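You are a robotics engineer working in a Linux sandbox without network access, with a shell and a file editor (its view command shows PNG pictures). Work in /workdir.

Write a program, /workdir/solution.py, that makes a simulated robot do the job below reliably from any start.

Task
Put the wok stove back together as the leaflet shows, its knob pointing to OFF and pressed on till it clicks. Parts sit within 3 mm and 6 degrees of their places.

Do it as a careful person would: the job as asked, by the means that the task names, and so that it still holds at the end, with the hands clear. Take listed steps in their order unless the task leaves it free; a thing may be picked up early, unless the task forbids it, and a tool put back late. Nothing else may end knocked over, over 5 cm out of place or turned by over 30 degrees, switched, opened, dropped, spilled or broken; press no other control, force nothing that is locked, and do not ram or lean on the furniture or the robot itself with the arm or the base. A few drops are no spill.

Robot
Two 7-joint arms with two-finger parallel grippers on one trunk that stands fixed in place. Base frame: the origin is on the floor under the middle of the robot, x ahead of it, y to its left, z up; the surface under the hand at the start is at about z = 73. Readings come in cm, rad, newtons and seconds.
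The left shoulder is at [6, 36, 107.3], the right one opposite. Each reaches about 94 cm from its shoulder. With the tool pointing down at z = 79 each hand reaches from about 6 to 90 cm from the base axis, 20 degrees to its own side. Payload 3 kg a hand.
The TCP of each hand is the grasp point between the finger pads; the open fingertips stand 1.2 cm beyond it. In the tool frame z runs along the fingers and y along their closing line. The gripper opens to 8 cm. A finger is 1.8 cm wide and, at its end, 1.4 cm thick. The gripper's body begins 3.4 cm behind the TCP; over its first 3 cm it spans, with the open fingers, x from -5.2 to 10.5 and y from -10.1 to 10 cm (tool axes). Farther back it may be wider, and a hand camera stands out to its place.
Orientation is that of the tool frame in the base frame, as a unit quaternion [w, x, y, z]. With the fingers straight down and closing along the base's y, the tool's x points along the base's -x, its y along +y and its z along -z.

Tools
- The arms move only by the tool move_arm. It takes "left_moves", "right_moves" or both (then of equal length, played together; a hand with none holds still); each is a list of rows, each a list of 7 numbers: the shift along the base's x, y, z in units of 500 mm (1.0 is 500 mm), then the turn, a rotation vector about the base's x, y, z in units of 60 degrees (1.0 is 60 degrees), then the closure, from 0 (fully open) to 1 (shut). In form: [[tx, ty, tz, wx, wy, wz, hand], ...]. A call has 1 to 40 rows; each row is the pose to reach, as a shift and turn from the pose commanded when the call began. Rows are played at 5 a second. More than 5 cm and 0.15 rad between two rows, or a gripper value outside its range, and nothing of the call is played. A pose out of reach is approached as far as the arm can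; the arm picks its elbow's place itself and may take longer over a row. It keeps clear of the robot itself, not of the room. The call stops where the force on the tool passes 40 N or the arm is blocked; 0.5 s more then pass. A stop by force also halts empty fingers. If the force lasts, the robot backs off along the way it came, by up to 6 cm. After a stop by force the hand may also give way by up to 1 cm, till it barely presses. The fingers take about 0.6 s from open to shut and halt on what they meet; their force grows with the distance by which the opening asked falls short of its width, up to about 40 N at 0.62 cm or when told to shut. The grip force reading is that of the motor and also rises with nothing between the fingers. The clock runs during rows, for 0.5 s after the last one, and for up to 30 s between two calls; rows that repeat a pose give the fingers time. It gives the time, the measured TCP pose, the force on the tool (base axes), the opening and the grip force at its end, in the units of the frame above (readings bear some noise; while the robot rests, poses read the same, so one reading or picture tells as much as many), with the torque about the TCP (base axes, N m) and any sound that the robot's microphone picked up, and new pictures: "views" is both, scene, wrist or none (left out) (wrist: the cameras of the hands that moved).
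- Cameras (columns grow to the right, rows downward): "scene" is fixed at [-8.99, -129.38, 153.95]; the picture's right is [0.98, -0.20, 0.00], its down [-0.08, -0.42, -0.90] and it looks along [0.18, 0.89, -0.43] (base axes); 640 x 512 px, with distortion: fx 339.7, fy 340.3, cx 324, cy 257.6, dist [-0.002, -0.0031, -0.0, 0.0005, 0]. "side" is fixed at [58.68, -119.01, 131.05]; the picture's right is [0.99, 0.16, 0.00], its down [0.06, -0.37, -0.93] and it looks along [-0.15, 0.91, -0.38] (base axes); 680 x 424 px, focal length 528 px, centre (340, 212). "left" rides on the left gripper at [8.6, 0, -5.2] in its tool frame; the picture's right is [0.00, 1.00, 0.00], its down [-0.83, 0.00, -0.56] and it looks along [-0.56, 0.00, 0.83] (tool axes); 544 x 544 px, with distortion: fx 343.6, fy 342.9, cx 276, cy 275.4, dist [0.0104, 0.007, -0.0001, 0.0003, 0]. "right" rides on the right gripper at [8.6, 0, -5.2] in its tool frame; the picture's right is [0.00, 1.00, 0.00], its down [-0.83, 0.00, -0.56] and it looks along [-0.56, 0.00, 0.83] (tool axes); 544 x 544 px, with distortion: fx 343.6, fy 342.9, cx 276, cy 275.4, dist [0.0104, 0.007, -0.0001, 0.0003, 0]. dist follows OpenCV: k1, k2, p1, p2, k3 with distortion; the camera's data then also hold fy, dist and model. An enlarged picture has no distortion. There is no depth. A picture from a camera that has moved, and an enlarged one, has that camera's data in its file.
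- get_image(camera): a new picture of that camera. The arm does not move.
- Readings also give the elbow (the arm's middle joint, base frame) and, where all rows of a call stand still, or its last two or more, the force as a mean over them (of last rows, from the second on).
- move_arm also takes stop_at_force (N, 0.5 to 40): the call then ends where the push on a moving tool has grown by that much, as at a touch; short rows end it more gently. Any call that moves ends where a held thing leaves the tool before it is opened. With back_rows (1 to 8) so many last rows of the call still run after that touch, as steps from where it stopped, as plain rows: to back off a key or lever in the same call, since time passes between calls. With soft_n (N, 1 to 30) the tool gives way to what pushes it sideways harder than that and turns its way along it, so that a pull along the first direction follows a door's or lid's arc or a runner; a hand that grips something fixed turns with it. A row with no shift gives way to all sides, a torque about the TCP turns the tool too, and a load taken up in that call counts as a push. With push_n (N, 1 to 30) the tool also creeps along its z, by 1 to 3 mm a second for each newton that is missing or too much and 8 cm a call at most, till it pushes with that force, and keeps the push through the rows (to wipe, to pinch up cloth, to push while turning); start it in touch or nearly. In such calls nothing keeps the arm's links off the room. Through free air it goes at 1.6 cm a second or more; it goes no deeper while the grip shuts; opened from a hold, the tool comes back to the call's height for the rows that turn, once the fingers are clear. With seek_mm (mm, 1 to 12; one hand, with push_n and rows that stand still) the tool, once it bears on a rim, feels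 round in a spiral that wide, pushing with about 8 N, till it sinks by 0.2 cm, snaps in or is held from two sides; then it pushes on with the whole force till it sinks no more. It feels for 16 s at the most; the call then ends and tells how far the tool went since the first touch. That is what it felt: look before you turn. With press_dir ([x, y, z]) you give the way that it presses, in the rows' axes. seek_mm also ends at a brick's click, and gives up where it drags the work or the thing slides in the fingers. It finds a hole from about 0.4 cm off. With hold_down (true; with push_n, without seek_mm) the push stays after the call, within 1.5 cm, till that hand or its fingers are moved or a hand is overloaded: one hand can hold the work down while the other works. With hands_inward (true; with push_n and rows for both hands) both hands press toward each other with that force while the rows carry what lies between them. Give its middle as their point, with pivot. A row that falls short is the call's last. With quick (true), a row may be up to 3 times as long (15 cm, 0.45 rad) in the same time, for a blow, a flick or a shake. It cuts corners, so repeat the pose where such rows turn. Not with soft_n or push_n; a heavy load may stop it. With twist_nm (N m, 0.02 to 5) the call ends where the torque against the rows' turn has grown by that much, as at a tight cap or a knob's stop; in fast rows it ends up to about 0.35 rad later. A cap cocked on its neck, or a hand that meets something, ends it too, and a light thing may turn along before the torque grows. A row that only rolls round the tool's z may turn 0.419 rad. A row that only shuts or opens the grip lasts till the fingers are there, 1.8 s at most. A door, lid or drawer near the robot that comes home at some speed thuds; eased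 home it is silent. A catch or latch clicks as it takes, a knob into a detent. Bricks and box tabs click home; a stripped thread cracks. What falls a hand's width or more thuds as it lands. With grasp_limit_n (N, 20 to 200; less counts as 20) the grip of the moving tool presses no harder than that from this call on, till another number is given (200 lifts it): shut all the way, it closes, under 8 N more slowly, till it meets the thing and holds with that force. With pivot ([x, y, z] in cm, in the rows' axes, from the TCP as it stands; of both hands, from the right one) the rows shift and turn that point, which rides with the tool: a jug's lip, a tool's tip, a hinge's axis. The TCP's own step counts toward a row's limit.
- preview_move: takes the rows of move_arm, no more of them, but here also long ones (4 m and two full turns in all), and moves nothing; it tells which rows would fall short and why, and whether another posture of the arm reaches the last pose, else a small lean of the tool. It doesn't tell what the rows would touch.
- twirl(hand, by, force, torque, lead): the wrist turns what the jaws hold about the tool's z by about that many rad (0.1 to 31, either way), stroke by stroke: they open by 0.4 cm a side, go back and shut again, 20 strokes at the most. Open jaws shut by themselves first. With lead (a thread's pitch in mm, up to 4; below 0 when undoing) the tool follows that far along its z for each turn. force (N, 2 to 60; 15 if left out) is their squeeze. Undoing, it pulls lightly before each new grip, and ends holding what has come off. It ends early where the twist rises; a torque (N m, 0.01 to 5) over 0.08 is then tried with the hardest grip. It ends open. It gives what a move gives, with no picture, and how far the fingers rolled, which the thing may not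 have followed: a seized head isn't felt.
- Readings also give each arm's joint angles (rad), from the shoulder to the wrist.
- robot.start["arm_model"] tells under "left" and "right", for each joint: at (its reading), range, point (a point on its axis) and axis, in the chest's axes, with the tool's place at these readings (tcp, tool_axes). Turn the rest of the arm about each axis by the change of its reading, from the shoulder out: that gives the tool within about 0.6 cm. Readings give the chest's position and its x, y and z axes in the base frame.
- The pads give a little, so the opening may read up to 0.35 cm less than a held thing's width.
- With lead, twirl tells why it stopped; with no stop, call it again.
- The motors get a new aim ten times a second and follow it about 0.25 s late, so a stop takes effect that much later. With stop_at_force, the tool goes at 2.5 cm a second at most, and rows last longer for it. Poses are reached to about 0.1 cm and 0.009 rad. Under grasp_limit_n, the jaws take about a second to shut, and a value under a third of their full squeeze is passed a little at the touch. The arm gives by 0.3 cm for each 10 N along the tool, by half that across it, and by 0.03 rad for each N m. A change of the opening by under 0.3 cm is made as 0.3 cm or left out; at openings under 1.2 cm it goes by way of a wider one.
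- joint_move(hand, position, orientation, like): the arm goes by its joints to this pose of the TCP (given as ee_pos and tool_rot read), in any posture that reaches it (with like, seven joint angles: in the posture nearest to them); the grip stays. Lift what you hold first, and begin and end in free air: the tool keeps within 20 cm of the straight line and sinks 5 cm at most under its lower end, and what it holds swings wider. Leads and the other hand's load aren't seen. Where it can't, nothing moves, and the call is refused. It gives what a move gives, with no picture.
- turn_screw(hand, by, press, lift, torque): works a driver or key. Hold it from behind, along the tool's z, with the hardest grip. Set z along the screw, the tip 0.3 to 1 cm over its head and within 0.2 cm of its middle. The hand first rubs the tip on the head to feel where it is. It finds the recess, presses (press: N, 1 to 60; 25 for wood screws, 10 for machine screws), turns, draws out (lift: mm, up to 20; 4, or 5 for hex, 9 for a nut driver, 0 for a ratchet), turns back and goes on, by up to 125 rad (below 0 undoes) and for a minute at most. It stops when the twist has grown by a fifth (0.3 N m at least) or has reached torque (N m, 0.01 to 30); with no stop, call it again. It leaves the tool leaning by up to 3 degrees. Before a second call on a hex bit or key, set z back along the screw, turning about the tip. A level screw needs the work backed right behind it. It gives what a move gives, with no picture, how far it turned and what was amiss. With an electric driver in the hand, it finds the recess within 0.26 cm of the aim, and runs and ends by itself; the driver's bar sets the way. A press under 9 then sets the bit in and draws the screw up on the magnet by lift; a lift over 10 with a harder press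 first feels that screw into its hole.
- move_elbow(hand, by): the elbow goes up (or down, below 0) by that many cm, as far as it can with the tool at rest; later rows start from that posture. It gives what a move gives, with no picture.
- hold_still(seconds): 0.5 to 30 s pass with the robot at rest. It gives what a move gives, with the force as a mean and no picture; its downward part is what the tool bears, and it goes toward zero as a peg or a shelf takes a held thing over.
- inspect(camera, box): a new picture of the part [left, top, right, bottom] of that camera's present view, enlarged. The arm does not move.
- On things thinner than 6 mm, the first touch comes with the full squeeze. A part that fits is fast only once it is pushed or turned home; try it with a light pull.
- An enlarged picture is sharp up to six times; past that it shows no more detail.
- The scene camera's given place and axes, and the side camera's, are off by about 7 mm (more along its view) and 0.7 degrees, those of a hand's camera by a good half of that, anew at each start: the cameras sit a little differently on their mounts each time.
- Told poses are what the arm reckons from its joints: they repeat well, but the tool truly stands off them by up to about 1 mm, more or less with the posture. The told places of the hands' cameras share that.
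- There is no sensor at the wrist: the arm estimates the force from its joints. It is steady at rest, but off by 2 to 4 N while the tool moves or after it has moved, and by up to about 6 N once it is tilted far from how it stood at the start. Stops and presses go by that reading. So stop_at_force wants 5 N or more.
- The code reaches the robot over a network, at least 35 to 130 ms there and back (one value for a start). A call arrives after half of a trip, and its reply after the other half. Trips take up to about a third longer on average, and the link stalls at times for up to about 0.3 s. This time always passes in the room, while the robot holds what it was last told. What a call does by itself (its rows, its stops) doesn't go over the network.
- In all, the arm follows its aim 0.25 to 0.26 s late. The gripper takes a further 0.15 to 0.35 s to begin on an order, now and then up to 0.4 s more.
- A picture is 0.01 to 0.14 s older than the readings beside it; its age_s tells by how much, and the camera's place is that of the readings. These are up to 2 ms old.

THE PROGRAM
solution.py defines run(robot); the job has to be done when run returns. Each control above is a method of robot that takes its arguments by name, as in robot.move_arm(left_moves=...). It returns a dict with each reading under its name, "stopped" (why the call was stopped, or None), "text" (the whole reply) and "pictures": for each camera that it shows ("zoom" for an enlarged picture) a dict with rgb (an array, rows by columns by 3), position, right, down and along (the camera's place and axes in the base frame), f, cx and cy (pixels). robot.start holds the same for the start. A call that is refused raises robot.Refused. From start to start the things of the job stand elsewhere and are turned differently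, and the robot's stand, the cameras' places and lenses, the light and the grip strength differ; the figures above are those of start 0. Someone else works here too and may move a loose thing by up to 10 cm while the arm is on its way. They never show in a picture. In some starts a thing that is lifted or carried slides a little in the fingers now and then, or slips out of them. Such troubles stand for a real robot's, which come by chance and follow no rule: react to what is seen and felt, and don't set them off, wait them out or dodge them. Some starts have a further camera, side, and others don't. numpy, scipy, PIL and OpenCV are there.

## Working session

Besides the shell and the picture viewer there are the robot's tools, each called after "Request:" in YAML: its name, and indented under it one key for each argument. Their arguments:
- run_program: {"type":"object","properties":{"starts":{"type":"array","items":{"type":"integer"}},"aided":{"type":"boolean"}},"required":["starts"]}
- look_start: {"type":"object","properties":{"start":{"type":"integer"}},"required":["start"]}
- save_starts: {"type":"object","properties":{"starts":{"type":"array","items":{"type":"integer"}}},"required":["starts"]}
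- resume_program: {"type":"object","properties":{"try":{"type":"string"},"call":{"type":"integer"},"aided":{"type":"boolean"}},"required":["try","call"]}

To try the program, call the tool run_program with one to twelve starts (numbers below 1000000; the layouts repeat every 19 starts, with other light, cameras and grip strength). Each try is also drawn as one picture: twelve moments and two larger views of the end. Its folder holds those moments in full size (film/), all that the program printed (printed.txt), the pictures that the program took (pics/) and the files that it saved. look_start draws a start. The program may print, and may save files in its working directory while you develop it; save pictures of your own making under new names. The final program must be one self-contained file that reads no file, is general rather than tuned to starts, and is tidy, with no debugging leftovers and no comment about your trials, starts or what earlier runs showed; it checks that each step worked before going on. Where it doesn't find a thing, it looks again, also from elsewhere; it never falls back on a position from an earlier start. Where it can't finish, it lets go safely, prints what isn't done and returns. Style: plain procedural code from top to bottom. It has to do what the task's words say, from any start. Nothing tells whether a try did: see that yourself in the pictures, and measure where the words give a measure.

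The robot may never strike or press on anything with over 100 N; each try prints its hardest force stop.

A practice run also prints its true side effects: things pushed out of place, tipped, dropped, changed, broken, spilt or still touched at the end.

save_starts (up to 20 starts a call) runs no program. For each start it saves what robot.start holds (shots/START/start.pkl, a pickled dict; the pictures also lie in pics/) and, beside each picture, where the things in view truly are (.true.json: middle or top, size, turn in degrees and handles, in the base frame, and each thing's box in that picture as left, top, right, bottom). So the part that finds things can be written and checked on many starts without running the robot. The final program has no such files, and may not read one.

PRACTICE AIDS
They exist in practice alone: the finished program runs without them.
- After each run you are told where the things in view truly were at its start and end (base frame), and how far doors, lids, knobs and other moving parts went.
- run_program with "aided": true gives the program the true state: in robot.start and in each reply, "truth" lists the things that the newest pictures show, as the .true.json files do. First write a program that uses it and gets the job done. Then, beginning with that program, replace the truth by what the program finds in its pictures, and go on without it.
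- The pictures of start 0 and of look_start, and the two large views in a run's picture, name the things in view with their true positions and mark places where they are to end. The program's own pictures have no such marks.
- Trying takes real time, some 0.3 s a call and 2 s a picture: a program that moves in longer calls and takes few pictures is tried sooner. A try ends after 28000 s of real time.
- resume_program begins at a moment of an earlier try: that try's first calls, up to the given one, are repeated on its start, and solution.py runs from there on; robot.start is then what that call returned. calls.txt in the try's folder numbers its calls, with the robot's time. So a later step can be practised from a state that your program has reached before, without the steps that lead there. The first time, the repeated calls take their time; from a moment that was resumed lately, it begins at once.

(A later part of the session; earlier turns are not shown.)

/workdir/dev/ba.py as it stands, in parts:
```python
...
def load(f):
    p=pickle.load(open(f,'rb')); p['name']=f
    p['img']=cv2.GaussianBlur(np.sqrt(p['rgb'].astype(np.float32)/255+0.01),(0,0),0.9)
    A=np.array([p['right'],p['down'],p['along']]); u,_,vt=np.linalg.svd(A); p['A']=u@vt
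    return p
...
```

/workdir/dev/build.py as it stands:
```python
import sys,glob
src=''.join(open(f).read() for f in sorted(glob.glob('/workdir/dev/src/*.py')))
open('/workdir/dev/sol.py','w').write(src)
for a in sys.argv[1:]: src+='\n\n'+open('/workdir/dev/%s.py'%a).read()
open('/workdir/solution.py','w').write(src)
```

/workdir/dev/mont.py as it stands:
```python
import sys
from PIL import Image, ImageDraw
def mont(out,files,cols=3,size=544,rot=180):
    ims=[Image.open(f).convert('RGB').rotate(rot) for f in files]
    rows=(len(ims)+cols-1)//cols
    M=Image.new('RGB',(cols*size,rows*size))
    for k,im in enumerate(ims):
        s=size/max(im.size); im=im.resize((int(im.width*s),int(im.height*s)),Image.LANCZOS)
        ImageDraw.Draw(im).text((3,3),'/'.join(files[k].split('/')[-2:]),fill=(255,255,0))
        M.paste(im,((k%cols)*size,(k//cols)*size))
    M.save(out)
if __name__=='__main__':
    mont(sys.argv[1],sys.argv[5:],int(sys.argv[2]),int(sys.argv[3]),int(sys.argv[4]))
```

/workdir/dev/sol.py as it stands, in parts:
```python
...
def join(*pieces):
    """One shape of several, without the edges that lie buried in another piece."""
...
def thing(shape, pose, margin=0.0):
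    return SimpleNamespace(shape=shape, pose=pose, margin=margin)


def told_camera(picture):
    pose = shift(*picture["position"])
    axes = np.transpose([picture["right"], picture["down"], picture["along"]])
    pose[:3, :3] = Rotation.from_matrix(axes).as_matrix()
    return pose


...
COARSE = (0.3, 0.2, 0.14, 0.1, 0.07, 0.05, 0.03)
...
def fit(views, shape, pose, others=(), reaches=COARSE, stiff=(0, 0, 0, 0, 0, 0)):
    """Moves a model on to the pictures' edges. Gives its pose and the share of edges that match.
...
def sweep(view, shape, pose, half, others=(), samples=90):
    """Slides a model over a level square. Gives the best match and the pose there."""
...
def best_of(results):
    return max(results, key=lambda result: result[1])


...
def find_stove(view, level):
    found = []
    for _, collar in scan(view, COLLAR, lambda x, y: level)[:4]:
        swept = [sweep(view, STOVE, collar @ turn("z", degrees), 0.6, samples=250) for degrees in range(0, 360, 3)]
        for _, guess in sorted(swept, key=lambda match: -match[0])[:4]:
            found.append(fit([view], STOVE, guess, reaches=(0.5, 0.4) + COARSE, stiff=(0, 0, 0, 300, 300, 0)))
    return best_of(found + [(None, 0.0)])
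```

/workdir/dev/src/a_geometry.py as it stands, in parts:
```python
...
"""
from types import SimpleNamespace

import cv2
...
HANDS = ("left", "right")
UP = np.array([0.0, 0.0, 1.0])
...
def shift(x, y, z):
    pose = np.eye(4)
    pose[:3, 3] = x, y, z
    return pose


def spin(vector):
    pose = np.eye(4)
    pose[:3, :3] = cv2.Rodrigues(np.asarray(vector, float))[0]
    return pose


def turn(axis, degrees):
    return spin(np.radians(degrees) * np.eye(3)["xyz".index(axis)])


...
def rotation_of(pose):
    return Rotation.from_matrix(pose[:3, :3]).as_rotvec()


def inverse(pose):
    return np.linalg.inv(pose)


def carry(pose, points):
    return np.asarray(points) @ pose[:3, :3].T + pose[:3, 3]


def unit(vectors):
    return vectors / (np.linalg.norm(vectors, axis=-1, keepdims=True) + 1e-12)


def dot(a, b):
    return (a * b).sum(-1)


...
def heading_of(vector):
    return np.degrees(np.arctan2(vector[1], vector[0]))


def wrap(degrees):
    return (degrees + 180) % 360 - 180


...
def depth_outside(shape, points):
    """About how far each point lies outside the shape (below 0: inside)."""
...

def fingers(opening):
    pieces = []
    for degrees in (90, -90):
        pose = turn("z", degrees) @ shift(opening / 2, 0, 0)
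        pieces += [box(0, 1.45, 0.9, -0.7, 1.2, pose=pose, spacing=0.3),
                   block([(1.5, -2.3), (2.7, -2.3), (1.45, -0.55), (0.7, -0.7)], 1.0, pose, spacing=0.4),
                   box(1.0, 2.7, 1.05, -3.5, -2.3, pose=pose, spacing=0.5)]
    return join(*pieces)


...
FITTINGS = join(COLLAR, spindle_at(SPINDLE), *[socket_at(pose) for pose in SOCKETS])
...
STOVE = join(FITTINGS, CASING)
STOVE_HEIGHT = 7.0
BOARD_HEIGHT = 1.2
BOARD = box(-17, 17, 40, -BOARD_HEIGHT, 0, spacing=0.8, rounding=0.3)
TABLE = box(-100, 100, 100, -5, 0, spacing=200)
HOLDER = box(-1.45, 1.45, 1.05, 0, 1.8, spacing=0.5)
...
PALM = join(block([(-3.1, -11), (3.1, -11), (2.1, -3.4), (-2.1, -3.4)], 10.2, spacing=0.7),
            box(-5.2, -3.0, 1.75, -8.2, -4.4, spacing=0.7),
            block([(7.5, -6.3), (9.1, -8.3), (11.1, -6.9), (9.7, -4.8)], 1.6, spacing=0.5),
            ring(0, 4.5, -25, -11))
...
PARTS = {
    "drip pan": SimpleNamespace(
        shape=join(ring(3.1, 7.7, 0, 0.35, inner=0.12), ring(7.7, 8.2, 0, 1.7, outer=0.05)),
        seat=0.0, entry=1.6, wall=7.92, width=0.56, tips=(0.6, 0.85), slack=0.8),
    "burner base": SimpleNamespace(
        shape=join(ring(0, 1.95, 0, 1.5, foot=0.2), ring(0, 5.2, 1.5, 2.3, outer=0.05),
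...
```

View /workdir/start0/pics/000_side.png

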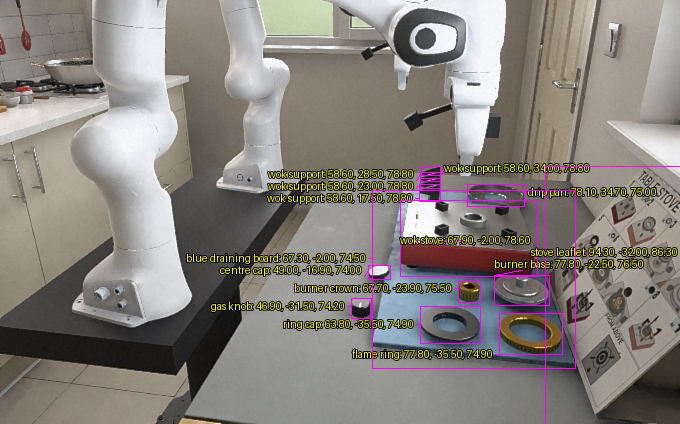

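```bash
cd /workdir && python3 - <<'E'
import json,pickle,numpy as np
for s in range(19):
    T=json.load(open('shots/%d/pics/000_scene.true.json'%s))['things']
    st=pickle.load(open('shots/%d/start.pkl'%s,'rb'))
    print(s,'L',np.round(st['left_ee_pos'],0),'R',np.round(st['right_ee_pos'],0),list(st['pictures']))
    print('   ',' | '.join('%s %s'%(t['name'][:9],','.join('%.1f'%v for v in t['centre'])) for t in T))
T=json.load(open('shots/0/pics/000_scene.true.json'))
print(json.dumps(T)[:3000])
E
ls runs
```

```text
0 L [ 50.  18. 110.] R [ 64. -27. 104.] ['scene', 'right', 'left', 'side']
    drip pan 78.1,34.7,75.0 | burner ba 77.8,-22.5,76.5 | flame rin 77.8,-35.5,74.9 | ring cap 63.8,-35.5,74.9 | burner cr 67.7,-23.9,75.5 | centre ca 49.0,-16.9,74.0 | wok suppo 58.6,34.0,78.8 | wok suppo 58.6,28.5,78.8 | wok suppo 58.6,23.0,78.8 | wok suppo 58.6,17.5,78.8 | gas knob 46.9,-31.5,74.2 | wok stove 67.9,-2.0,78.6 | stove lea 94.3,-32.0,86.3 | blue drai 67.3,-2.0,74.5
1 L [ 60.  36. 110.] R [ 53. -22. 104.] ['scene', 'right', 'left', 'side']
    drip pan 79.8,38.3,75.0 | burner ba 82.8,-17.5,76.5 | flame rin 82.8,-30.5,74.9 | ring cap 68.8,-30.5,74.9 | burner cr 71.3,-17.5,75.5 | centre ca 52.3,2.2,73.8 | wok suppo 63.6,39.0,78.8 | wok suppo 63.6,33.5,78.8 | wok suppo 63.6,28.0,78.8 | wok suppo 63.6,22.5,78.8 | gas knob 59.2,-33.0,75.4 | wok stove 72.9,3.0,78.6 | blue drai 72.3,3.0,74.5
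2 L [ 58.  22. 110.] R [ 46. -25. 109.] ['scene', 'right', 'left', 'side']
    drip pan 72.4,22.4,75.0 | burner ba 77.8,-22.5,76.5 | flame rin 77.8,-35.5,74.9 | ring cap 62.6,-39.6,74.9 | burner cr 66.3,-22.5,75.5 | centre ca 48.9,-21.0,74.0 | wok suppo 58.6,34.0,78.8 | wok suppo 58.6,28.5,78.8 | wok suppo 58.6,23.0,78.8 | wok suppo 58.6,17.5,78.8 | gas knob 48.2,-31.4,74.2 | wok stove 67.9,-2.0,78.6
3 L [ 53.  19. 111.] R [ 50. -21. 103.] ['scene', 'right', 'left', 'side']
    drip pan 82.8,24.6,75.0 | burner ba 77.8,-22.5,76.5 | flame rin 75.2,-37.0,74.9 | ring cap 59.8,-43.5,74.5 | burner cr 67.5,-21.7,75.5 | centre ca 48.9,-8.8,74.0 | wok suppo 58.6,34.0,78.8 | wok suppo 58.6,28.5,78.8 | wok suppo 58.6,23.0,78.8 | wok suppo 58.6,17.5,78.8 | gas knob 53.3,-29.0,75.4 | wok stove 67.9,-2.0,78.6 | blue drai 67.3,-2.0,74.5
4 L [ 47.  27. 106.] R [ 59. -20. 105.] ['scene', 'right', 'left', 'side']
    drip pan 75.8,33.9,75.0 | burner ba 77.8,-22.5,76.5 | flame rin 77.8,-35.5,74.9 | ring cap 60.4,-27.4,74.9 | burner cr 87.0,-3.8,74.3 | centre ca 48.8,-8.0,74.0 | wok suppo 58.6,34.0,78.8 | wok suppo 58.6,28.5,78.8 | wok suppo 58.6,23.0,78.8 | wok suppo 58.6,17.5,78.8 | gas knob 47.0,-26.7,74.2 | wok stove 67.9,-2.0,78.6 | blue drai 67.3,-2.0,74.5 | stove lea 94.3,-32.0,86.3
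5 L [ 64.  27. 107.] R [ 54. -14. 110.] ['scene', 'right', 'left', 'side']
    drip pan 82.8,34.3,75.0 | burner ba 87.8,-17.5,76.5 | flame rin 87.8,-30.5,74.9 | ring cap 71.7,-38.0,74.6 | burner cr 78.4,-14.8,75.5 | centre ca 58.9,5.4,74.0 | wok suppo 68.6,39.0,78.8 | wok suppo 68.6,33.5,78.8 | wok suppo 68.6,28.0,78.8 | wok suppo 68.6,22.5,78.8 | gas knob 62.4,-25.2,75.4 | wok stove 77.9,3.0,78.6 | blue drai 77.3,3.0,74.5
6 L [ 57.  28. 107.] R [ 58. -26. 104.] ['scene', 'right', 'left', 'side']
    drip pan 86.8,32.9,75.0 | burner ba 82.8,-17.5,76.5 | flame rin 82.8,-30.5,74.9 | ring cap 68.8,-30.5,74.9 | burner cr 73.4,-15.3,75.5 | centre ca 51.5,-17.3,73.8 | wok suppo 63.6,39.0,78.8 | wok suppo 63.6,33.5,78.8 | wok suppo 63.6,28.0,78.8 | wok suppo 63.6,22.5,78.8 | gas knob 53.4,-26.4,74.8 | wok stove 72.9,3.0,78.6 | blue drai 72.3,3.0,74.5
7 L [ 55.  34. 109.] R [ 60. -26. 106.] ['scene', 'right', 'left', 'side']
    drip pan 81.6,40.1,75.0 | burner ba 82.8,-17.5,76.5 | flame rin 82.8,-30.5,74.9 | ring cap 68.8,-30.5,74.9 | burner cr 71.3,-17.5,75.5 | centre ca 50.1,-16.6,73.8 | wok suppo 63.6,39.0,78.8 | wok suppo 63.6,33.5,78.8 | wok suppo 63.6,28.0,78.8 | wok suppo 63.6,22.5,78.8 | gas knob 56.3,-26.0,75.4 | wok stove 72.9,3.0,78.6 | blue drai 72.3,3.0,74.5
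8 L [ 54.  22. 105.] R [ 49. -25. 107.] ['scene', 'right', 'left', 'side']
    drip pan 75.2,35.0,75.0 | burner ba 77.8,-22.5,76.5 | flame rin 77.8,-35.5,74.9 | ring cap 63.8,-35.5,74.9 | burner cr 66.6,-24.9,75.5 | centre ca 45.6,-20.7,73.8 | wok suppo 58.6,34.0,78.8 | wok suppo 58.6,28.5,78.8 | wok suppo 58.6,23.0,78.8 | wok suppo 58.6,17.5,78.8 | gas knob 54.0,-38.1,75.4 | wok stove 67.9,-2.0,78.6 | blue drai 67.3,-2.0,74.5
9 L [ 43.  31. 103.] R [ 61. -15. 105.] ['scene', 'right', 'left', 'side']
    drip pan 73.2,37.6,75.0 | burner ba 77.8,-12.5,76.5 | flame rin 76.0,-27.4,74.9 | ring cap 63.8,-25.5,74.9 | burner cr 66.3,-12.5,75.5 | centre ca 52.5,-10.4,75.0 | wok suppo 58.6,44.0,78.8 | wok suppo 58.6,38.5,78.8 | wok suppo 58.6,33.0,78.8 | wok suppo 58.6,27.5,78.8 | gas knob 45.3,-18.6,74.2 | wok stove 67.9,8.0,78.6 | blue drai 67.3,8.0,74.5 | stove lea 94.3,-22.0,86.3
10 L [ 59.  34. 110.] R [ 51. -18. 102.] ['scene', 'right', 'left', 'side']
    drip pan 83.3,33.9,75.0 | burner ba 82.8,-17.5,76.5 | flame rin 82.8,-30.5,74.9 | ring cap 68.8,-30.5,74.9 | burner cr 71.3,-17.5,75.5 | centre ca 64.0,-14.1,75.0 | wok suppo 63.6,39.0,78.8 | wok suppo 63.6,33.5,78.8 | wok suppo 63.6,28.0,78.8 | wok suppo 63.6,22.5,78.8 | gas knob 54.0,-34.9,74.9 | wok stove 72.9,3.0,78.6 | blue drai 72.3,3.0,74.5
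11 L [ 58.  28. 111.] R [ 59. -18. 111.] ['scene', 'right', 'left', 'side']
    drip pan 80.9,41.5,75.0 | burner ba 77.8,-12.5,76.5 | flame rin 76.5,-28.0,74.9 | ring cap 61.5,-25.5,74.9 | burner cr 66.3,-12.5,75.5 | centre ca 54.3,-13.8,75.0 | wok suppo 58.6,44.0,78.8 | wok suppo 58.6,38.5,78.8 | wok suppo 58.6,33.0,78.8 | wok suppo 58.6,27.5,78.8 | gas knob 48.2,-28.1,74.2 | wok stove 67.9,8.0,78.6 | blue drai 67.3,8.0,74.5
12 L [ 56.  23. 104.] R [ 54. -29. 107.] ['scene', 'right', 'left', 'side']
    drip pan 84.0,24.2,75.0 | burner ba 77.8,-22.5,76.5 | flame rin 77.8,-35.5,74.9 | ring cap 62.3,-43.8,74.5 | burner cr 66.3,-22.5,75.5 | centre ca 49.1,-24.7,74.0 | wok suppo 58.6,34.0,78.8 | wok suppo 58.6,28.5,78.8 | wok suppo 58.6,23.0,78.8 | wok suppo 58.6,17.5,78.8 | gas knob 59.0,-32.8,75.4 | wok stove 67.9,-2.0,78.6 | blue drai 67.3,-2.0,74.5
13 L [ 62.  30. 110.] R [ 57. -18. 102.] ['scene', 'right', 'left', 'side']
    drip pan 88.1,38.6,75.0 | burner ba 82.8,-12.5,76.5 | flame rin 82.8,-25.5,74.9 | ring cap 68.8,-32.5,74.8 | burner cr 73.6,-13.5,75.5 | centre ca 53.7,7.1,74.0 | wok suppo 63.6,44.0,78.8 | wok suppo 63.6,38.5,78.8 | wok suppo 63.6,33.0,78.8 | wok suppo 63.6,27.5,78.8 | gas knob 63.2,-22.0,75.4 | wok stove 72.9,8.0,78.6 | blue drai 72.3,8.0,74.5
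14 L [ 53.  21. 105.] R [ 52. -22. 111.] ['scene', 'right', 'left', 'side']
    drip pan 76.8,33.9,75.0 | burner ba 77.8,-22.5,76.5 | flame rin 77.8,-35.5,74.9 | ring cap 63.8,-35.5,74.9 | burner cr 66.3,-22.5,75.5 | centre ca 49.0,-6.6,74.0 | wok suppo 58.6,34.0,78.8 | wok suppo 58.6,28.5,78.8 | wok suppo 58.6,23.0,78.8 | wok suppo 58.6,17.5,78.8 | gas knob 46.6,-28.6,74.2 | wok stove 67.9,-2.0,78.6 | blue drai 67.3,-2.0,74.5
15 L [ 64.  26. 109.] R [ 59. -32. 102.] ['scene', 'right', 'left', 'side']
    drip pan 85.2,23.5,74.9 | burner ba 77.8,-22.5,76.5 | flame rin 76.3,-37.4,74.9 | ring cap 60.2,-43.2,74.6 | burner cr 68.1,-20.7,75.5 | centre ca 48.8,6.8,74.0 | wok suppo 58.6,34.0,78.8 | wok suppo 58.6,28.5,78.8 | wok suppo 58.6,23.0,78.8 | wok suppo 58.6,17.5,78.8 | gas knob 54.3,-26.6,75.4 | wok stove 67.9,-2.0,78.6 | stove lea 94.3,-32.0,86.3 | blue drai 67.3,-2.0,74.5
16 L [ 52.  18. 105.] R [ 48. -18. 105.] ['scene', 'right', 'left', 'side']
    drip pan 81.2,24.0,75.0 | burner ba 77.8,-22.5,76.5 | flame rin 77.0,-40.8,74.9 | ring cap 61.3,-43.3,74.6 | burner cr 66.3,-22.5,75.5 | centre ca 49.2,-25.0,74.4 | wok suppo 58.6,34.0,78.8 | wok suppo 58.6,28.5,78.8 | wok suppo 58.6,23.0,78.8 | wok suppo 58.6,17.5,78.8 | gas knob 57.0,-31.0,75.4 | wok stove 67.9,-2.0,78.6 | blue drai 67.3,-2.0,74.5
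17 L [ 60.  31. 111.] R [ 59. -25. 107.] ['scene', 'right', 'left', 'side']
    drip pan 78.0,34.6,75.0 | burner ba 77.8,-17.5,76.5 | flame rin 77.8,-30.5,74.9 | ring cap 63.8,-30.5,74.9 | burner cr 67.8,-14.9,75.5 | centre ca 53.8,-18.7,75.0 | wok suppo 58.6,39.0,78.8 | wok suppo 58.6,33.5,78.8 | wok suppo 58.6,28.0,78.8 | wok suppo 58.6,22.5,78.8 | gas knob 54.0,-33.6,75.4 | wok stove 67.9,3.0,78.6 | stove lea 94.3,-27.0,86.3 | blue drai 67.3,3.0,74.5
18 L [ 58.  29. 106.] R [ 53. -28. 104.] ['scene', 'right', 'left', 'side']
    drip pan 77.6,35.3,75.0 | burner ba 77.8,-22.5,76.5 | flame rin 76.4,-42.7,74.8 | ring cap 63.8,-35.5,74.9 | burner cr 66.3,-22.5,75.5 | centre ca 53.3,-21.8,75.0 | wok suppo 58.6,34.0,78.8 | wok suppo 58.6,28.5,78.8 | wok suppo 58.6,23.0,78.8 | wok suppo 58.6,17.5,78.8 | gas knob 48.2,-32.0,74.2 | wok stove 67.9,-2.0,78.6 | blue drai 67.3,-2.0,74.5
{"time_s": 0.0, "things": [{"name": "drip pan", "centre": [78.1, 34.7, 75.0], "size": [16.4, 16.4, 1.7], "yaw": -81.0, "tilt": 0, "foot_top_z": [74.2, 75.9], "box": [403, 243, 433, 257]}, {"name": "burner base", "centre": [77.8, -22.5, 76.5], "size": [10.4, 10.4, 4.7], "yaw": -90.0, "tilt": 0, "foot_top_z": [74.2, 78.9], "box": [464, 295, 491, 310]}, {"name": "flame ring", "centre": [77.8, -35.5, 74.9], "size": [10.4, 10.4, 1.4], "yaw": -90.0, "tilt": 0, "foot_top_z": [74.2, 75.6], "box": [482, 313, 511, 332]}, {"name": "ring cap", "centre": [63.8, -35.5, 74.9], "size": [10.8, 10.8, 1.4], "yaw": -90.0, "tilt": 0, "foot_top_z": [74.2, 75.6], "box": [449, 317, 479, 335]}, {"name": "burner crown", "centre": [67.7, -23.9, 75.5], "size": [4.1, 4.1, 2.6], "yaw": -13.0, "tilt": 0, "foot_top_z": [74.2, 76.8], "box": [451, 302, 463, 313]}, {"name": "centre cap", "centre": [49.0, -16.9, 74.0], "size": [4.7,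 4.7, 1.6], "yaw": 98.0, "tilt": 13, "foot_top_z": [72.6, 75.4], "box": [401, 301, 412, 310]}, {"name": "wok support", "centre": [58.6, 34.0, 78.8], "size": [5.6, 1.0, 9.2], "yaw": 0.0, "tilt": 0, "foot_top_z": [74.2, 83.4], "box": [382, 239, 392, 252]}, {"name": "wok support", "centre": [58.6, 28.5, 78.8], "size": [5.6, 1.0, 9.2], "yaw": 0.0, "tilt": 0, "foot_top_z": [74.2, 83.4], "box": [385, 242, 396, 256]}, {"name": "wok support", "centre": [58.6, 23.0, 78.8], "size": [5.6, 1.0, 9.2], "yaw": 0.0, "tilt": 0, "foot_top_z": [74.2, 83.4], "box": [388, 246, 400, 260]}, {"name": "wok support", "centre": [58.6, 17.5, 78.8], "size": [5.6, 1.0, 9.2], "yaw": 0.0, "tilt": 0, "foot_top_z": [74.2, 83.4], "box": [393, 250, 404, 261]}, {"name": "gas knob", "centre": [46.9, -31.5, 74.2], "size": [3.8, 3.8, 2.4], "yaw": 93.0, "tilt": 0, "foot_top_z": [73.0, 75.4], "box": [412, 322, 422, 333]}, {"name": "wok stove", "centre": [67.9, -2.0, 78.6], "size": [26.0, 29.2, 8.8], "yaw": -90.0, "tilt": 0, "foot_top_z": [74.2, 83.0], "box": [393, 257, 475, 300]}, {"name": "stove leaflet", "centre": [94.3, -32.0, 86.3], "size": [42.0, 19.3, 26.5], "yaw": -90.0, "tilt": 0, "foot_top_z": [73.0, 99.5], "box": [475, 236, 608, 354]}, {"name": "blue draining board", "centre": [67.3, -2.0, 74.5], "size": [80.0, 34.0, 3.0], "yaw": -90.0, "tilt": 0, "foot_top_z": [73.0, 76.0], "box": [369, 249, 522, 346]}]}
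002_start0
003_start0
004_start0
005_start4
006_start0
007_start0
008_start0
```

```bash
cd /workdir && python3 dev/mont.py /tmp/a.png 4 400 1 shots/{0,3,5,8,11,13}/pics/000_{left,right}.png; python3 - <<'E'
import pickle
st=pickle.load(open('/workdir/shots/3/start.pkl','rb'))
for k,v in st.items():
    if k not in('pictures','text','arm_model'): print(k,v)
print({k:v for k,v in st['pictures']['left'].items() if k!='rgb'})
print(st['arm_model']['left'])
E
```

```text
stopped None
clock 0.0
left_ee_pos [52.98, 19.26, 111.47]
left_tool_rot [0.0, 0.0, 1.0, 0.0]
left_force [0.0, 0.0, 0.0]
left_moment [0.0, 0.0, 0.0]
left_opening 8.0
left_grip_force 0.1
left_joint angles [0.239, -0.178, 0.098, 2.157, 0.019, 1.162, 0.328]
left_elbow [8.19, 34.59, 139.9]
right_ee_pos [50.34, -21.29, 102.91]
right_tool_rot [0.0, 0.0, 1.0, 0.0]
right_force [0.0, 0.0, 0.0]
right_moment [0.0, 0.0, 0.0]
right_opening 8.0
right_grip_force 0.0
right_joint angles [0.227, -0.19, 0.091, 2.398, 0.021, 0.932, 0.304]
right_elbow [7.9, -34.81, 139.9]
chest position [0.01, 0.01, 107.3]
chest axes [[1.0, 0.0, 0.0], [0.0, 1.0, 0.0], [0.0, 0.0, 1.0]]
{'position': array([ 44.42,  19.13, 116.73]), 'right': array([-1.6e-03,  1.0e+00, -1.0e-04]), 'down': array([0.8275, 0.0013, 0.5615]), 'along': array([ 5.615e-01,  7.000e-04, -8.275e-01]), 'f': 343.6, 'cx': 276.0, 'cy': 275.4, 'fy': 342.9, 'dist': array([ 0.0104,  0.007 , -0.0001,  0.0003,  0.    ]), 'model': 'radial', 'age_s': 0.041}
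{'at': [0.23876, -0.1782, 0.09774, 2.1567, 0.01885, 1.16256, 0.32812], 'range': [[-2.86234, 2.86234], [-1.72788, 1.72788], [-2.86234, 2.86234], [0.10472, 3.03687], [-2.86234, 2.86234], [-0.57596, 3.12414], [-3.64774, 2.07694]], 'point': [[6.0, 36.0, 0.0], [6.0, 36.0, 0.0], [0.56, 37.33, 31.1], [8.22, 34.63, 32.56], [44.64, 22.09, 24.88], [44.64, 22.09, 24.88], [52.97, 19.26, 14.18]], 'axis': [[0.0, 0.0, -1.0], [0.2365, 0.9716, 0.0], [0.1723, -0.0419, -0.9842], [0.3287, 0.9443, 0.0173], [-0.869, 0.2952, 0.3971], [0.3217, 0.9468, 0.0], [0.0, 0.0, 1.0]], 'slides': [False, False, False, False, False, False, False], 'tcp': [52.97, 19.26, 4.18], 'tool_axes': [[-1.0, -0.0006, 0.0], [-0.0006, 1.0, 0.0], [0.0, 0.0, -1.0]]}
```

View /tmp/a.png

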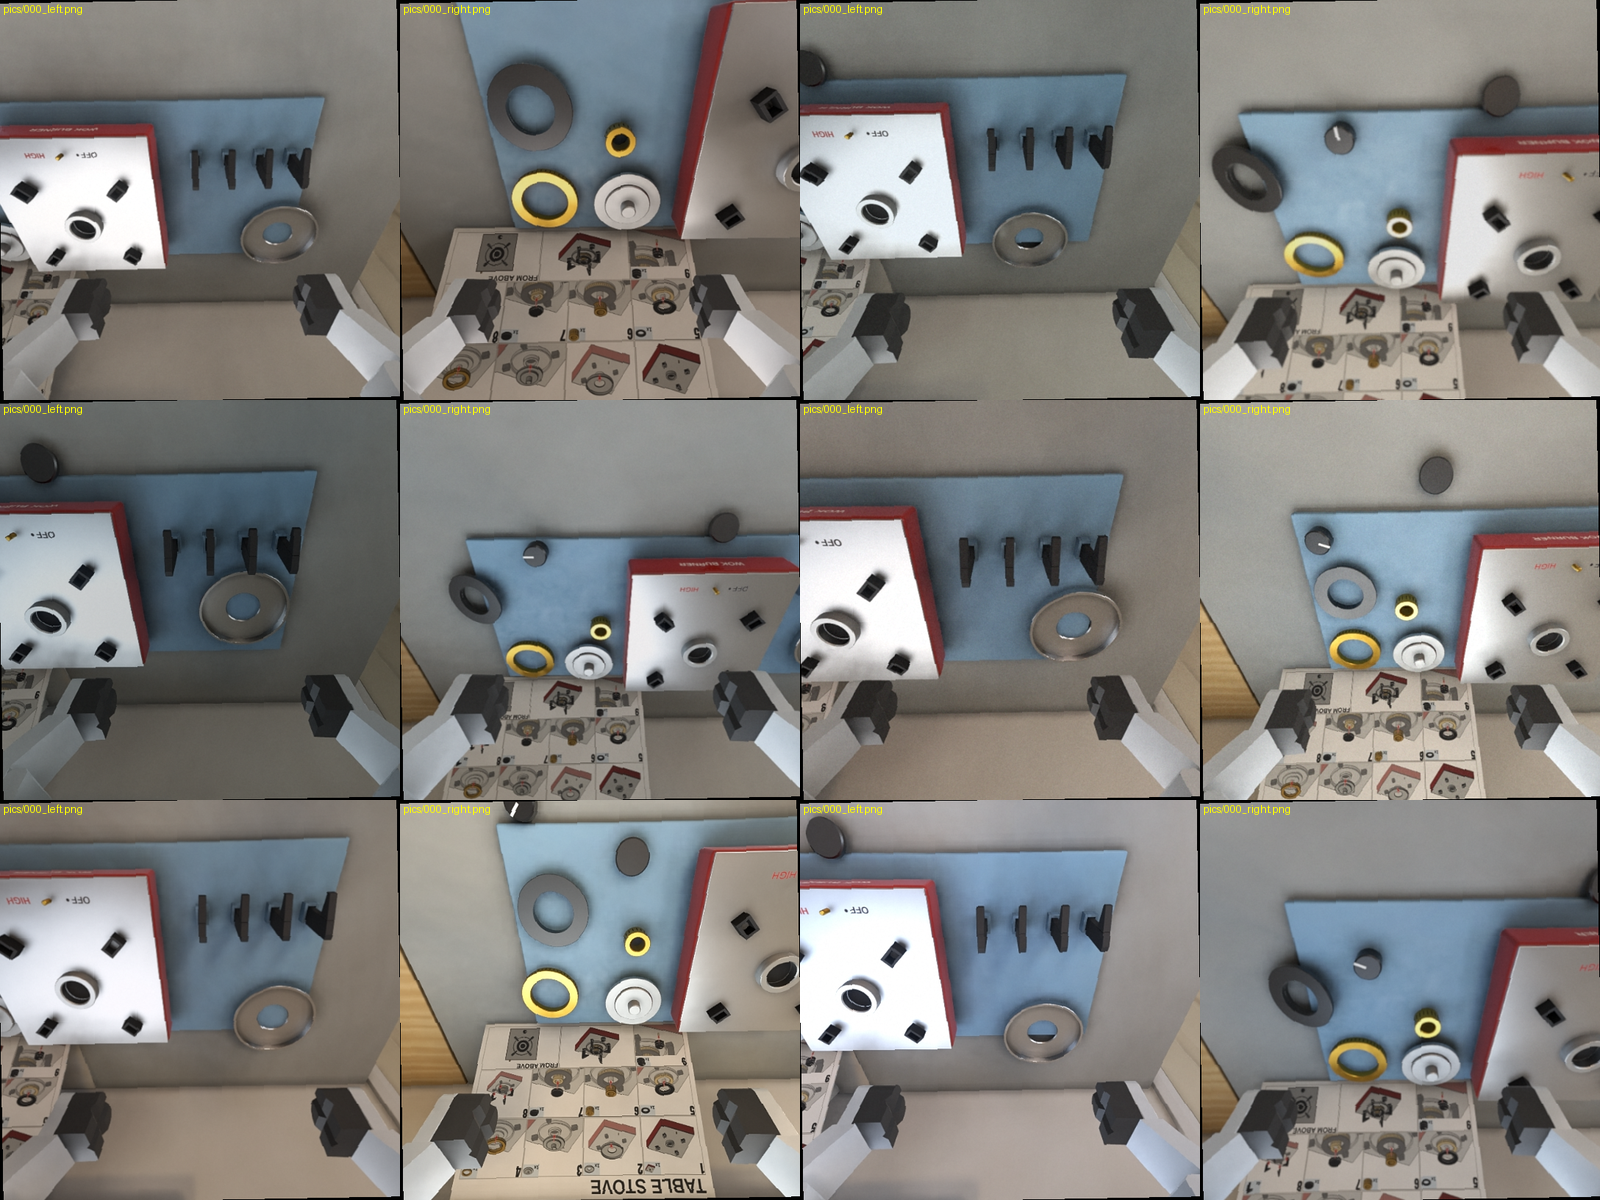

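```bash
cd /workdir && cat > dev/src/d_arms.py <<'E'


# ---------------------------------------------------------------- arms

DOWN = turn("y", 180)
OPEN = 8.0


def tool_pose(reading, hand):
    pose = shift(*reading[hand + "_ee_pos"])
    pose[:3, :3] = Rotation.from_quat(np.roll(reading[hand + "_tool_rot"], -1)).as_matrix()
    return pose


def make_arm(robot, hand):
    """`aim` and `asked` are the commanded pose and opening, `tool` and `opening` the measured ones."""
    start = robot.start
    tool, picture = tool_pose(start, hand), start["pictures"][hand]
    shoulder = np.add(start["chest position"], np.dot(start["arm_model"][hand]["point"][1], start["chest axes"]))
    return SimpleNamespace(robot=robot, hand=hand, side=np.sign(shoulder[1]), shoulder=shoulder,
                           aim=tool, tool=tool, asked=OPEN, opening=start[hand + "_opening"], load=None,
                           lens=picture, mount=inverse(tool) @ told_camera(picture), mount_error=np.eye(4))


def play(arm, poses, **options):
    """Moves the tool through the poses. Gives the last reply."""
    for first in range(0, len(poses), 20):
        batch = poses[first:first + 20]
        rows = [[*(pose - arm.aim)[:3, 3] / 50, *rotation_of(pose @ inverse(arm.aim)) / np.radians(60),
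                 1 - arm.asked / OPEN] for pose in batch]
        reply = arm.robot.move_arm(**{arm.hand + "_moves": np.array(rows).tolist()}, **options)
        arm.tool, arm.opening = tool_pose(reply, arm.hand), reply[arm.hand + "_opening"]
        arm.aim = arm.tool if reply["stopped"] or "push_n" in options else batch[-1]
        if reply["stopped"]:
            break
    return reply


def grip(arm, opening):
    arm.asked = min(opening, OPEN)
    play(arm, [arm.aim] * 3)


def spare_reach(arm, pose):
    """How much farther the wrist could be from the shoulder."""
    flange = pose[:3, 3] - 20.7 * pose[:3, 2] - arm.shoulder
    along = flange @ pose[:3, 2]
    return 71.9 - np.hypot(along, np.linalg.norm(flange - along * pose[:3, 2]) - 8.8)


def within_reach(arm, pose, spare=2.5):
    """The pose, drawn in towards the shoulder if it is too far out."""
    inward = unit((arm.shoulder - pose[:3, 3]) * [1, 1, 0])
    for _ in range(3):
        pose = shift(*inward * max(spare - spare_reach(arm, pose), 0)) @ pose
    return pose


def easiest_yaw(arm, pose):
    return heading_of(pose[:3, 3] - arm.shoulder) - 45 * arm.side


def yaw_of(arm, pose):
    """The hand's turn about the vertical, counted the way round that its wrist can go."""
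    *_, z, w = Rotation.from_matrix((pose @ DOWN)[:3, :3]).as_quat()
    easiest = easiest_yaw(arm, pose)
    return easiest + wrap(2 * heading_of((w, z)) - easiest)


def line(arm, start, goal, pace=3.5):
    """Evenly spaced poses from one pose to another."""
    ends = []
    for pose in (start, goal):
        yaw = yaw_of(arm, pose)
        ends.append([*pose[:3, 3], yaw, *rotation_of(turn("z", -yaw) @ pose @ DOWN)])
    change = np.subtract(ends[1], ends[0])
    angle = np.radians(abs(change[3])) + np.linalg.norm(change[4:])
    count = int(max(np.linalg.norm(change[:3]) / pace, angle / 0.13)) + 1
    return [shift(*a[:3]) @ turn("z", a[3]) @ spin(a[4:]) @ DOWN for a in np.linspace(*ends, count + 1)[1:]]


def glide(arm, goal, pace=3.5, **options):
    return play(arm, line(arm, arm.aim, goal, pace) + [goal], **options)


def raised(pose, height):
    return shift(0, 0, height) @ pose


def gap_between(first, second):
    """About how far apart two things are."""
    gaps = []
    for one, other in ((first, second), (second, first)):
        points = carry(inverse(other.pose) @ one.pose, one.shape.edges[::3, 0])
        gaps.append(depth_outside(other.shape, points).min())
    return min(gaps) - first.margin - second.margin


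def clearance(moving, standing):
    return min((gap_between(a, b) for a in moving for b in standing), default=np.inf)


def hand_at(pose, opening, load=None):
    things = [thing(PALM, pose, 0.25), thing(fingers(round(opening, 1)), pose)]
    return things + ([thing(load.shape, pose @ load.pose)] if load else [])


def travel(arm, goal, standing):
    """Goes up, across and down to the goal, no higher than it takes to clear what stands about."""
    start = arm.aim
    spare = min(spare_reach(arm, start), spare_reach(arm, goal), 2.5)
    for height in min(start[2, 3], goal[2, 3]) + np.arange(0, 30, 2):
        ends = [raised(pose, max(height - pose[2, 3], 0)) for pose in (start, goal)]
        across = [within_reach(arm, pose, spare) for pose in ends[:1] + line(arm, *ends)]
        if all(clearance(hand_at(pose, arm.opening, arm.load), standing) > 1.2 for pose in across):
            break
    corners = [start] + across + [goal]
    path = [pose for a, b in zip(corners, corners[1:]) for pose in line(arm, a, b, 4.5)]
    return not play(arm, path + [goal])["stopped"]


def viewpoint(arm, point, distance, yaw, lean):
    """Where the tool has to be for its camera to face a point."""
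    pose = turn("z", yaw) @ turn("y", -lean) @ DOWN
    return within_reach(arm, shift(*(point - carry(pose @ arm.mount, UP * distance))) @ pose)


def look(arm, target=None):
    """The hand camera's view, enlarged to a thing and its margin if one is given."""
    size = np.array(arm.lens["rgb"].shape[1::-1])
    middle, half = size / 2, size.min() / 2
    if target:
        camera = arm.tool @ arm.mount @ arm.mount_error
        points = carry(inverse(camera) @ target.pose, target.shape.edges[:, 0])
        scale = arm.lens["f"] / np.maximum(points[:, 2:], 2)
        pixels = [arm.lens["cx"], arm.lens["cy"]] + scale * points[:, :2]
        low = (pixels - scale * target.margin).min(0).clip(0, size)
        high = (pixels + scale * target.margin).max(0).clip(0, size)
        half = np.clip((high - low).max() / 2, half / 6, half)
        middle = np.clip((low + high) / 2, half, size - half)
    area = [int(value) for value in (*middle - half, *middle + half)]
    picture = arm.robot.inspect(camera=arm.hand, box=area)["pictures"]["zoom"]
    own_fingers = thing(fingers(round(arm.opening, 1)), arm.tool, 0.15)
    return make_view(picture, told_camera(picture) @ arm.mount_error, [own_fingers])
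E
cat > dev/src/e_find.py <<'E'


# ---------------------------------------------------------------- finding things

TABLE_GUESS = 73.0

# Points of the worktop to face, each with the hand's yaw and lean, in the order they are tried.
STATIONS = [(66, -22, 0, -15), (66, 22, 0, -15), (64, -1, 0, -15), (48, -38, 0, -25), (48, 38, 0, -25),
            (42, 1, 0, -30), (80, -12, 180, -35), (80, 12, -170, -35), (72, -45, 60, -15), (72, 45, -60, -15)]


def scenery(job, without=None):
    """All that is known to stand about."""
    if job.stove is None:
        return []
    things = [thing(TABLE, job.board @ shift(0, 0, -BOARD_HEIGHT)), thing(BOARD, job.board), thing(STOVE, job.stove)]
    things += [thing(HOLDER, pose) for pose in job.holders]
    return things + [thing(item.part.shape, item.pose) for item in job.items
                     if item.pose is not None and item is not without]


def rest_pose(arm):
    return shift(40, 42 * arm.side, 108) @ DOWN


def go(job, arm, goal, without=None):
    """Takes a hand to a pose, once the other hand is out of its way."""
    for other in job.arms:
        if other is not arm and np.linalg.norm((other.aim - rest_pose(other))[:3, 3]) > 1:
            travel(other, rest_pose(other), scenery(job))
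    return travel(arm, goal, scenery(job, without))


def view_from(job, station):
    x, y, yaw, lean = station
    arm = next(arm for arm in job.arms if arm.side * y > 0)
    go(job, arm, viewpoint(arm, np.array([x, y, TABLE_GUESS]), 48, yaw, lean))
    return arm, look(arm)


def solve_mount(sightings, stove):
    """The error of a camera's told pose, and the stove's pose, that agree with all its sightings."""
    marks = FITTINGS.edges[::25, 0]

    def unpack(values):
        return shift(*values[:3]) @ spin(values[3:6]), stove @ shift(*values[6:9]) @ spin(values[9:])

    def misfit(values):
        error, pose = unpack(values)
        parts = [0.01 * values[:3], values[3:6]]
        for told, seen in sightings:
            expected, found = carry(inverse(told @ error) @ pose, marks), carry(seen, marks)
            parts.append((expected[:, :2] * found[:, 2:] / expected[:, 2:] - found[:, :2]).ravel())
        return np.concatenate(parts)

    return unpack(least_squares(misfit, np.zeros(12)).x)


def refit_stove(view, pose, others, half=1.5):
    swept = [sweep(view, STOVE, pose @ turn("z", degrees), half, others, 250) for degrees in (-2, 0, 2)]
    guess = max(swept, key=lambda match: match[0])[1]
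    return best_of([fit([view], STOVE, first, others, (0.4,) + COARSE) for first in (pose, guess)])


def calibrate(job, arm):
    """Looks at the stove from several sides to learn how the camera really sits on the hand."""
    sightings = []
    facing = heading_of(job.stove[:3, 3] - arm.shoulder)
    for yaw, lean in ((0, -15), (65, 0), (0, 18), (-65, 0), (-35, -10), (35, 10)):
        go(job, arm, viewpoint(arm, job.stove[:3, 3], 31, facing + yaw, lean))
        view = look(arm, thing(FITTINGS, job.stove, 3))
        pose, score = refit_stove(view, job.stove, [], 1.5 if sightings else 3.0)
        if score > 0.5:
            sightings.append((view.camera @ inverse(arm.mount_error), view.to_camera @ pose))
            arm.mount_error, job.stove = solve_mount(sightings, job.stove)
        if len(sightings) == 4:
            return True
    return False


def board_under(stove):
    return stove @ shift(-1.8, 0, -STOVE_HEIGHT)


def locate_stove(job):
    for station in STATIONS:
        _, view = view_from(job, station)
        pose, score = find_stove(view, TABLE_GUESS + BOARD_HEIGHT + STOVE_HEIGHT)
        if score > 0.5:
            job.stove, job.board = pose, board_under(pose)
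            return True
    return False
E
python3 - <<'E'
import re
p='/workdir/dev/src/a_geometry.py'
s=open(p).read()
s=s.replace('from types import SimpleNamespace\n','from functools import lru_cache\nfrom types import SimpleNamespace\n')
s=s.replace('def fingers(opening):','@lru_cache(maxsize=None)\ndef fingers(opening):')
open(p,'w').write(s)
E
cat > dev/collect.py <<'E'
import pickle,time
np.set_printoptions(precision=2,suppress=True,linewidth=170)
_make_view=make_view
LAST={}
def make_view(picture,camera,in_front):
    LAST['v']=dict(picture=picture,camera=camera,tool=in_front[0].pose)
    return _make_view(picture,camera,in_front)
_rs=refit_stove
def refit_stove(*a):
    r=_rs(*a); print('  refit',round(r[1],2),r[0][:3,3],rotation_of(r[0])*57.3); return r
def run(robot):
    job=SimpleNamespace(arms=[make_arm(robot,h) for h in HANDS],stove=None,board=None,holders=[],items=[])
    T=robot.start['truth']; T=T['things'] if isinstance(T,dict) else T
    t0=time.process_time()
    print('stove',locate_stove(job),job.stove[:3,3],heading_of(job.stove[:3,0]),time.process_time()-t0)
    print('truth',[t['centre'] for t in T if t['name']=='wok stove'])
    out=dict(truth=T,views=[],stoves=[])
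    for arm in job.arms[::-1]:
        ok=calibrate(job,arm); out['stoves'].append(job.stove)
        print(arm.hand,ok,'stove',job.stove[:3,3],rotation_of(job.stove)*57.3,'err',arm.mount_error[:3,3],rotation_of(arm.mount_error)*57.3,time.process_time()-t0)
        arm,v=view_from(job,STATIONS[arm.side>0 and 1 or 0]); out['views'].append(dict(LAST['v'],kind='wide',hand=arm.hand))
        for t in T:
            if t['name'] in PARTS and (t['centre'][1]>10)==(arm.side>0):
                part=PARTS[t['name']]; c=np.array(t['centre'])-[0,0,t['size'][2]/2]
                if t['name']=='wok support': c=c+[1.2,0,0]
                look(arm,thing(part.shape,shift(*c),2.0)); out['views'].append(dict(LAST['v'],kind=t['name'],hand=arm.hand,truth=t))
    pickle.dump(out,open('data.pkl','wb'))
E
python3 dev/build.py collect
```

```text
(no output)
```

Request:
run_program:
  starts: [24]
  aided: true

```text
start 24: the program ran to its end; ended at 64 s after 41 calls; force stops 0; side effects: none; picture: runs/009_start24/film.png
truly, at the start (base frame, cm): drip pan middle [82.8, 34.3, 75.0], turned -15.0 degrees; burner base middle [87.8, -17.5, 76.5], turned -90.0 degrees; flame ring middle [87.8, -30.5, 74.9], turned -90.0 degrees; ring cap middle [71.7, -38.0, 74.6], turned -89.0 degrees; burner crown middle [78.4, -14.8, 75.5], turned 88.0 degrees; centre cap middle [58.9, 5.4, 74.0], turned -60.0 degrees; wok support middle [68.6, 39.0, 78.8], turned 0.0 degrees; wok support middle [68.6, 33.5, 78.8], turned 0.0 degrees; wok support middle [68.6, 28.0, 78.8], turned 0.0 degrees; wok support middle [68.6, 22.5, 78.8], turned 0.0 degrees; gas knob middle [62.4, -25.2, 75.4], turned 91.0 degrees
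truly, at the end (base frame, cm): drip pan middle [82.8, 34.3, 75.0], turned -15.0 degrees; burner base middle [87.8, -17.5, 76.5], turned -90.0 degrees; flame ring middle [87.8, -30.5, 74.9], turned -90.0 degrees; ring cap middle [71.7, -38.0, 74.6], turned -89.0 degrees; burner crown middle [78.4, -14.8, 75.5], turned 88.0 degrees; centre cap middle [58.9, 5.4, 74.0], turned -60.0 degrees; wok support middle [68.6, 39.0, 78.8], turned 0.0 degrees; wok support middle [68.6, 33.5, 78.8], turned 0.0 degrees; wok support middle [68.6, 28.0, 78.8], turned 0.0 degrees; wok support middle [68.6, 22.5, 78.8], turned 0.0 degrees; gas knob middle [62.4, -25.2, 75.4], turned 91.0 degrees; wok stove middle [77.9, 3.0, 78.6], turned -90.0 degrees
stove True [79.11  2.72 81.28] -0.35374878200460574 6.689351241
truth []
  refit 0.79 [79.05  2.71 81.46] [-0.08 -0.14 -0.34]
  refit 0.84 [79.29  2.65 81.37] [ 0.05 -0.01 -0.31]
  refit 0.82 [79.01  2.81 81.33] [ 0.04  0.06 -0.26]
  refit 0.84 [79.1   3.01 81.03] [ 0.13 -0.   -0.02]
right True stove [79.15  2.98 81.01] [-0.03 -0.07  0.  ] err [0.07 0.09 0.5 ] [ 0.06  0.12 -0.3 ] 7.2797964859999995
  refit 0.74 [79.18  3.23 80.94] [-0.11 -0.09  0.23]
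  refit 0.78 [78.9   3.05 80.92] [-0.16 -0.09  0.21]
  refit 0.79 [79.34  2.89 80.96] [-0.19 -0.06  0.18]
  refit 0.77 [79.19  2.9  81.25] [-0.1   0.13  0.38]
left True stove [79.22  2.88 81.28] [-0.09 -0.01  0.42] err [-0.43  0.31 -0.22] [ 0.02  0.19 -0.13] 8.200511219000001
```

```bash
cd /workdir && cat > dev/collect.py <<'E'
import pickle,time
np.set_printoptions(precision=2,suppress=True,linewidth=170)
_make_view=make_view
LAST={}
def make_view(picture,camera,in_front):
    LAST['v']=dict(picture=picture,camera=camera,tool=in_front[0].pose)
    return _make_view(picture,camera,in_front)
def cal2(job,arm,out):
    sightings=[]
    facing = heading_of(job.stove[:3, 3] - arm.shoulder); s=arm.side
    for k,(yaw,lean,roll) in enumerate(((0,-22,0),(0,22,0),(0,0,25),(0,0,-25),(65*s,0,0),(-65*s,0,0),(-110*s,-15,0),(-170*s,-30,0))):
        pose = turn("z", facing+yaw) @ turn("x",roll)@turn("y", -lean) @ DOWN
        pose=within_reach(arm, shift(*(job.stove[:3,3] - carry(pose @ arm.mount, UP * 31))) @ pose)
        go(job,arm,pose)
        view = look(arm, thing(FITTINGS, job.stove, 3))
        pose, score = refit_stove(view, job.stove, [], 1.5 if sightings else 3.0)
        out['cal'].append((arm.hand,k,score,view.camera @ inverse(arm.mount_error), view.to_camera @ pose))
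        if score > 0.5:
            sightings.append((view.camera @ inverse(arm.mount_error), view.to_camera @ pose))
            arm.mount_error, job.stove = solve_mount(sightings, job.stove)
def run(robot):
    job=SimpleNamespace(arms=[make_arm(robot,h) for h in HANDS],stove=None,board=None,holders=[],items=[])
    T=robot.start['truth']; T=T['things'] if isinstance(T,dict) else T
    print('stove',locate_stove(job),job.stove[:3,3])
    out=dict(truth=T,views=[],stoves=[],cal=[])
    for arm in job.arms[::-1]:
        cal2(job,arm,out); out['stoves'].append(job.stove)
        print(arm.hand,'stove',job.stove[:3,3],rotation_of(job.stove)*57.3,np.array([c[2] for c in out['cal'][-8:]]))
        arm,v=view_from(job,STATIONS[arm.side>0 and 1 or 0]); out['views'].append(dict(LAST['v'],kind='wide',hand=arm.hand))
        for t in T:
            if t['name'] in PARTS and (t['centre'][1]>10)==(arm.side>0):
                part=PARTS[t['name']]; c=np.array(t['centre'])-[0,0,t['size'][2]/2]
                if t['name']=='wok support': c=c+[1.2,0,0]
                look(arm,thing(part.shape,shift(*c),2.0)); out['views'].append(dict(LAST['v'],kind=t['name'],hand=arm.hand,truth=t))
    pickle.dump(out,open('data.pkl','wb'))
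E
python3 dev/build.py collect
```

```text
(no output)
```

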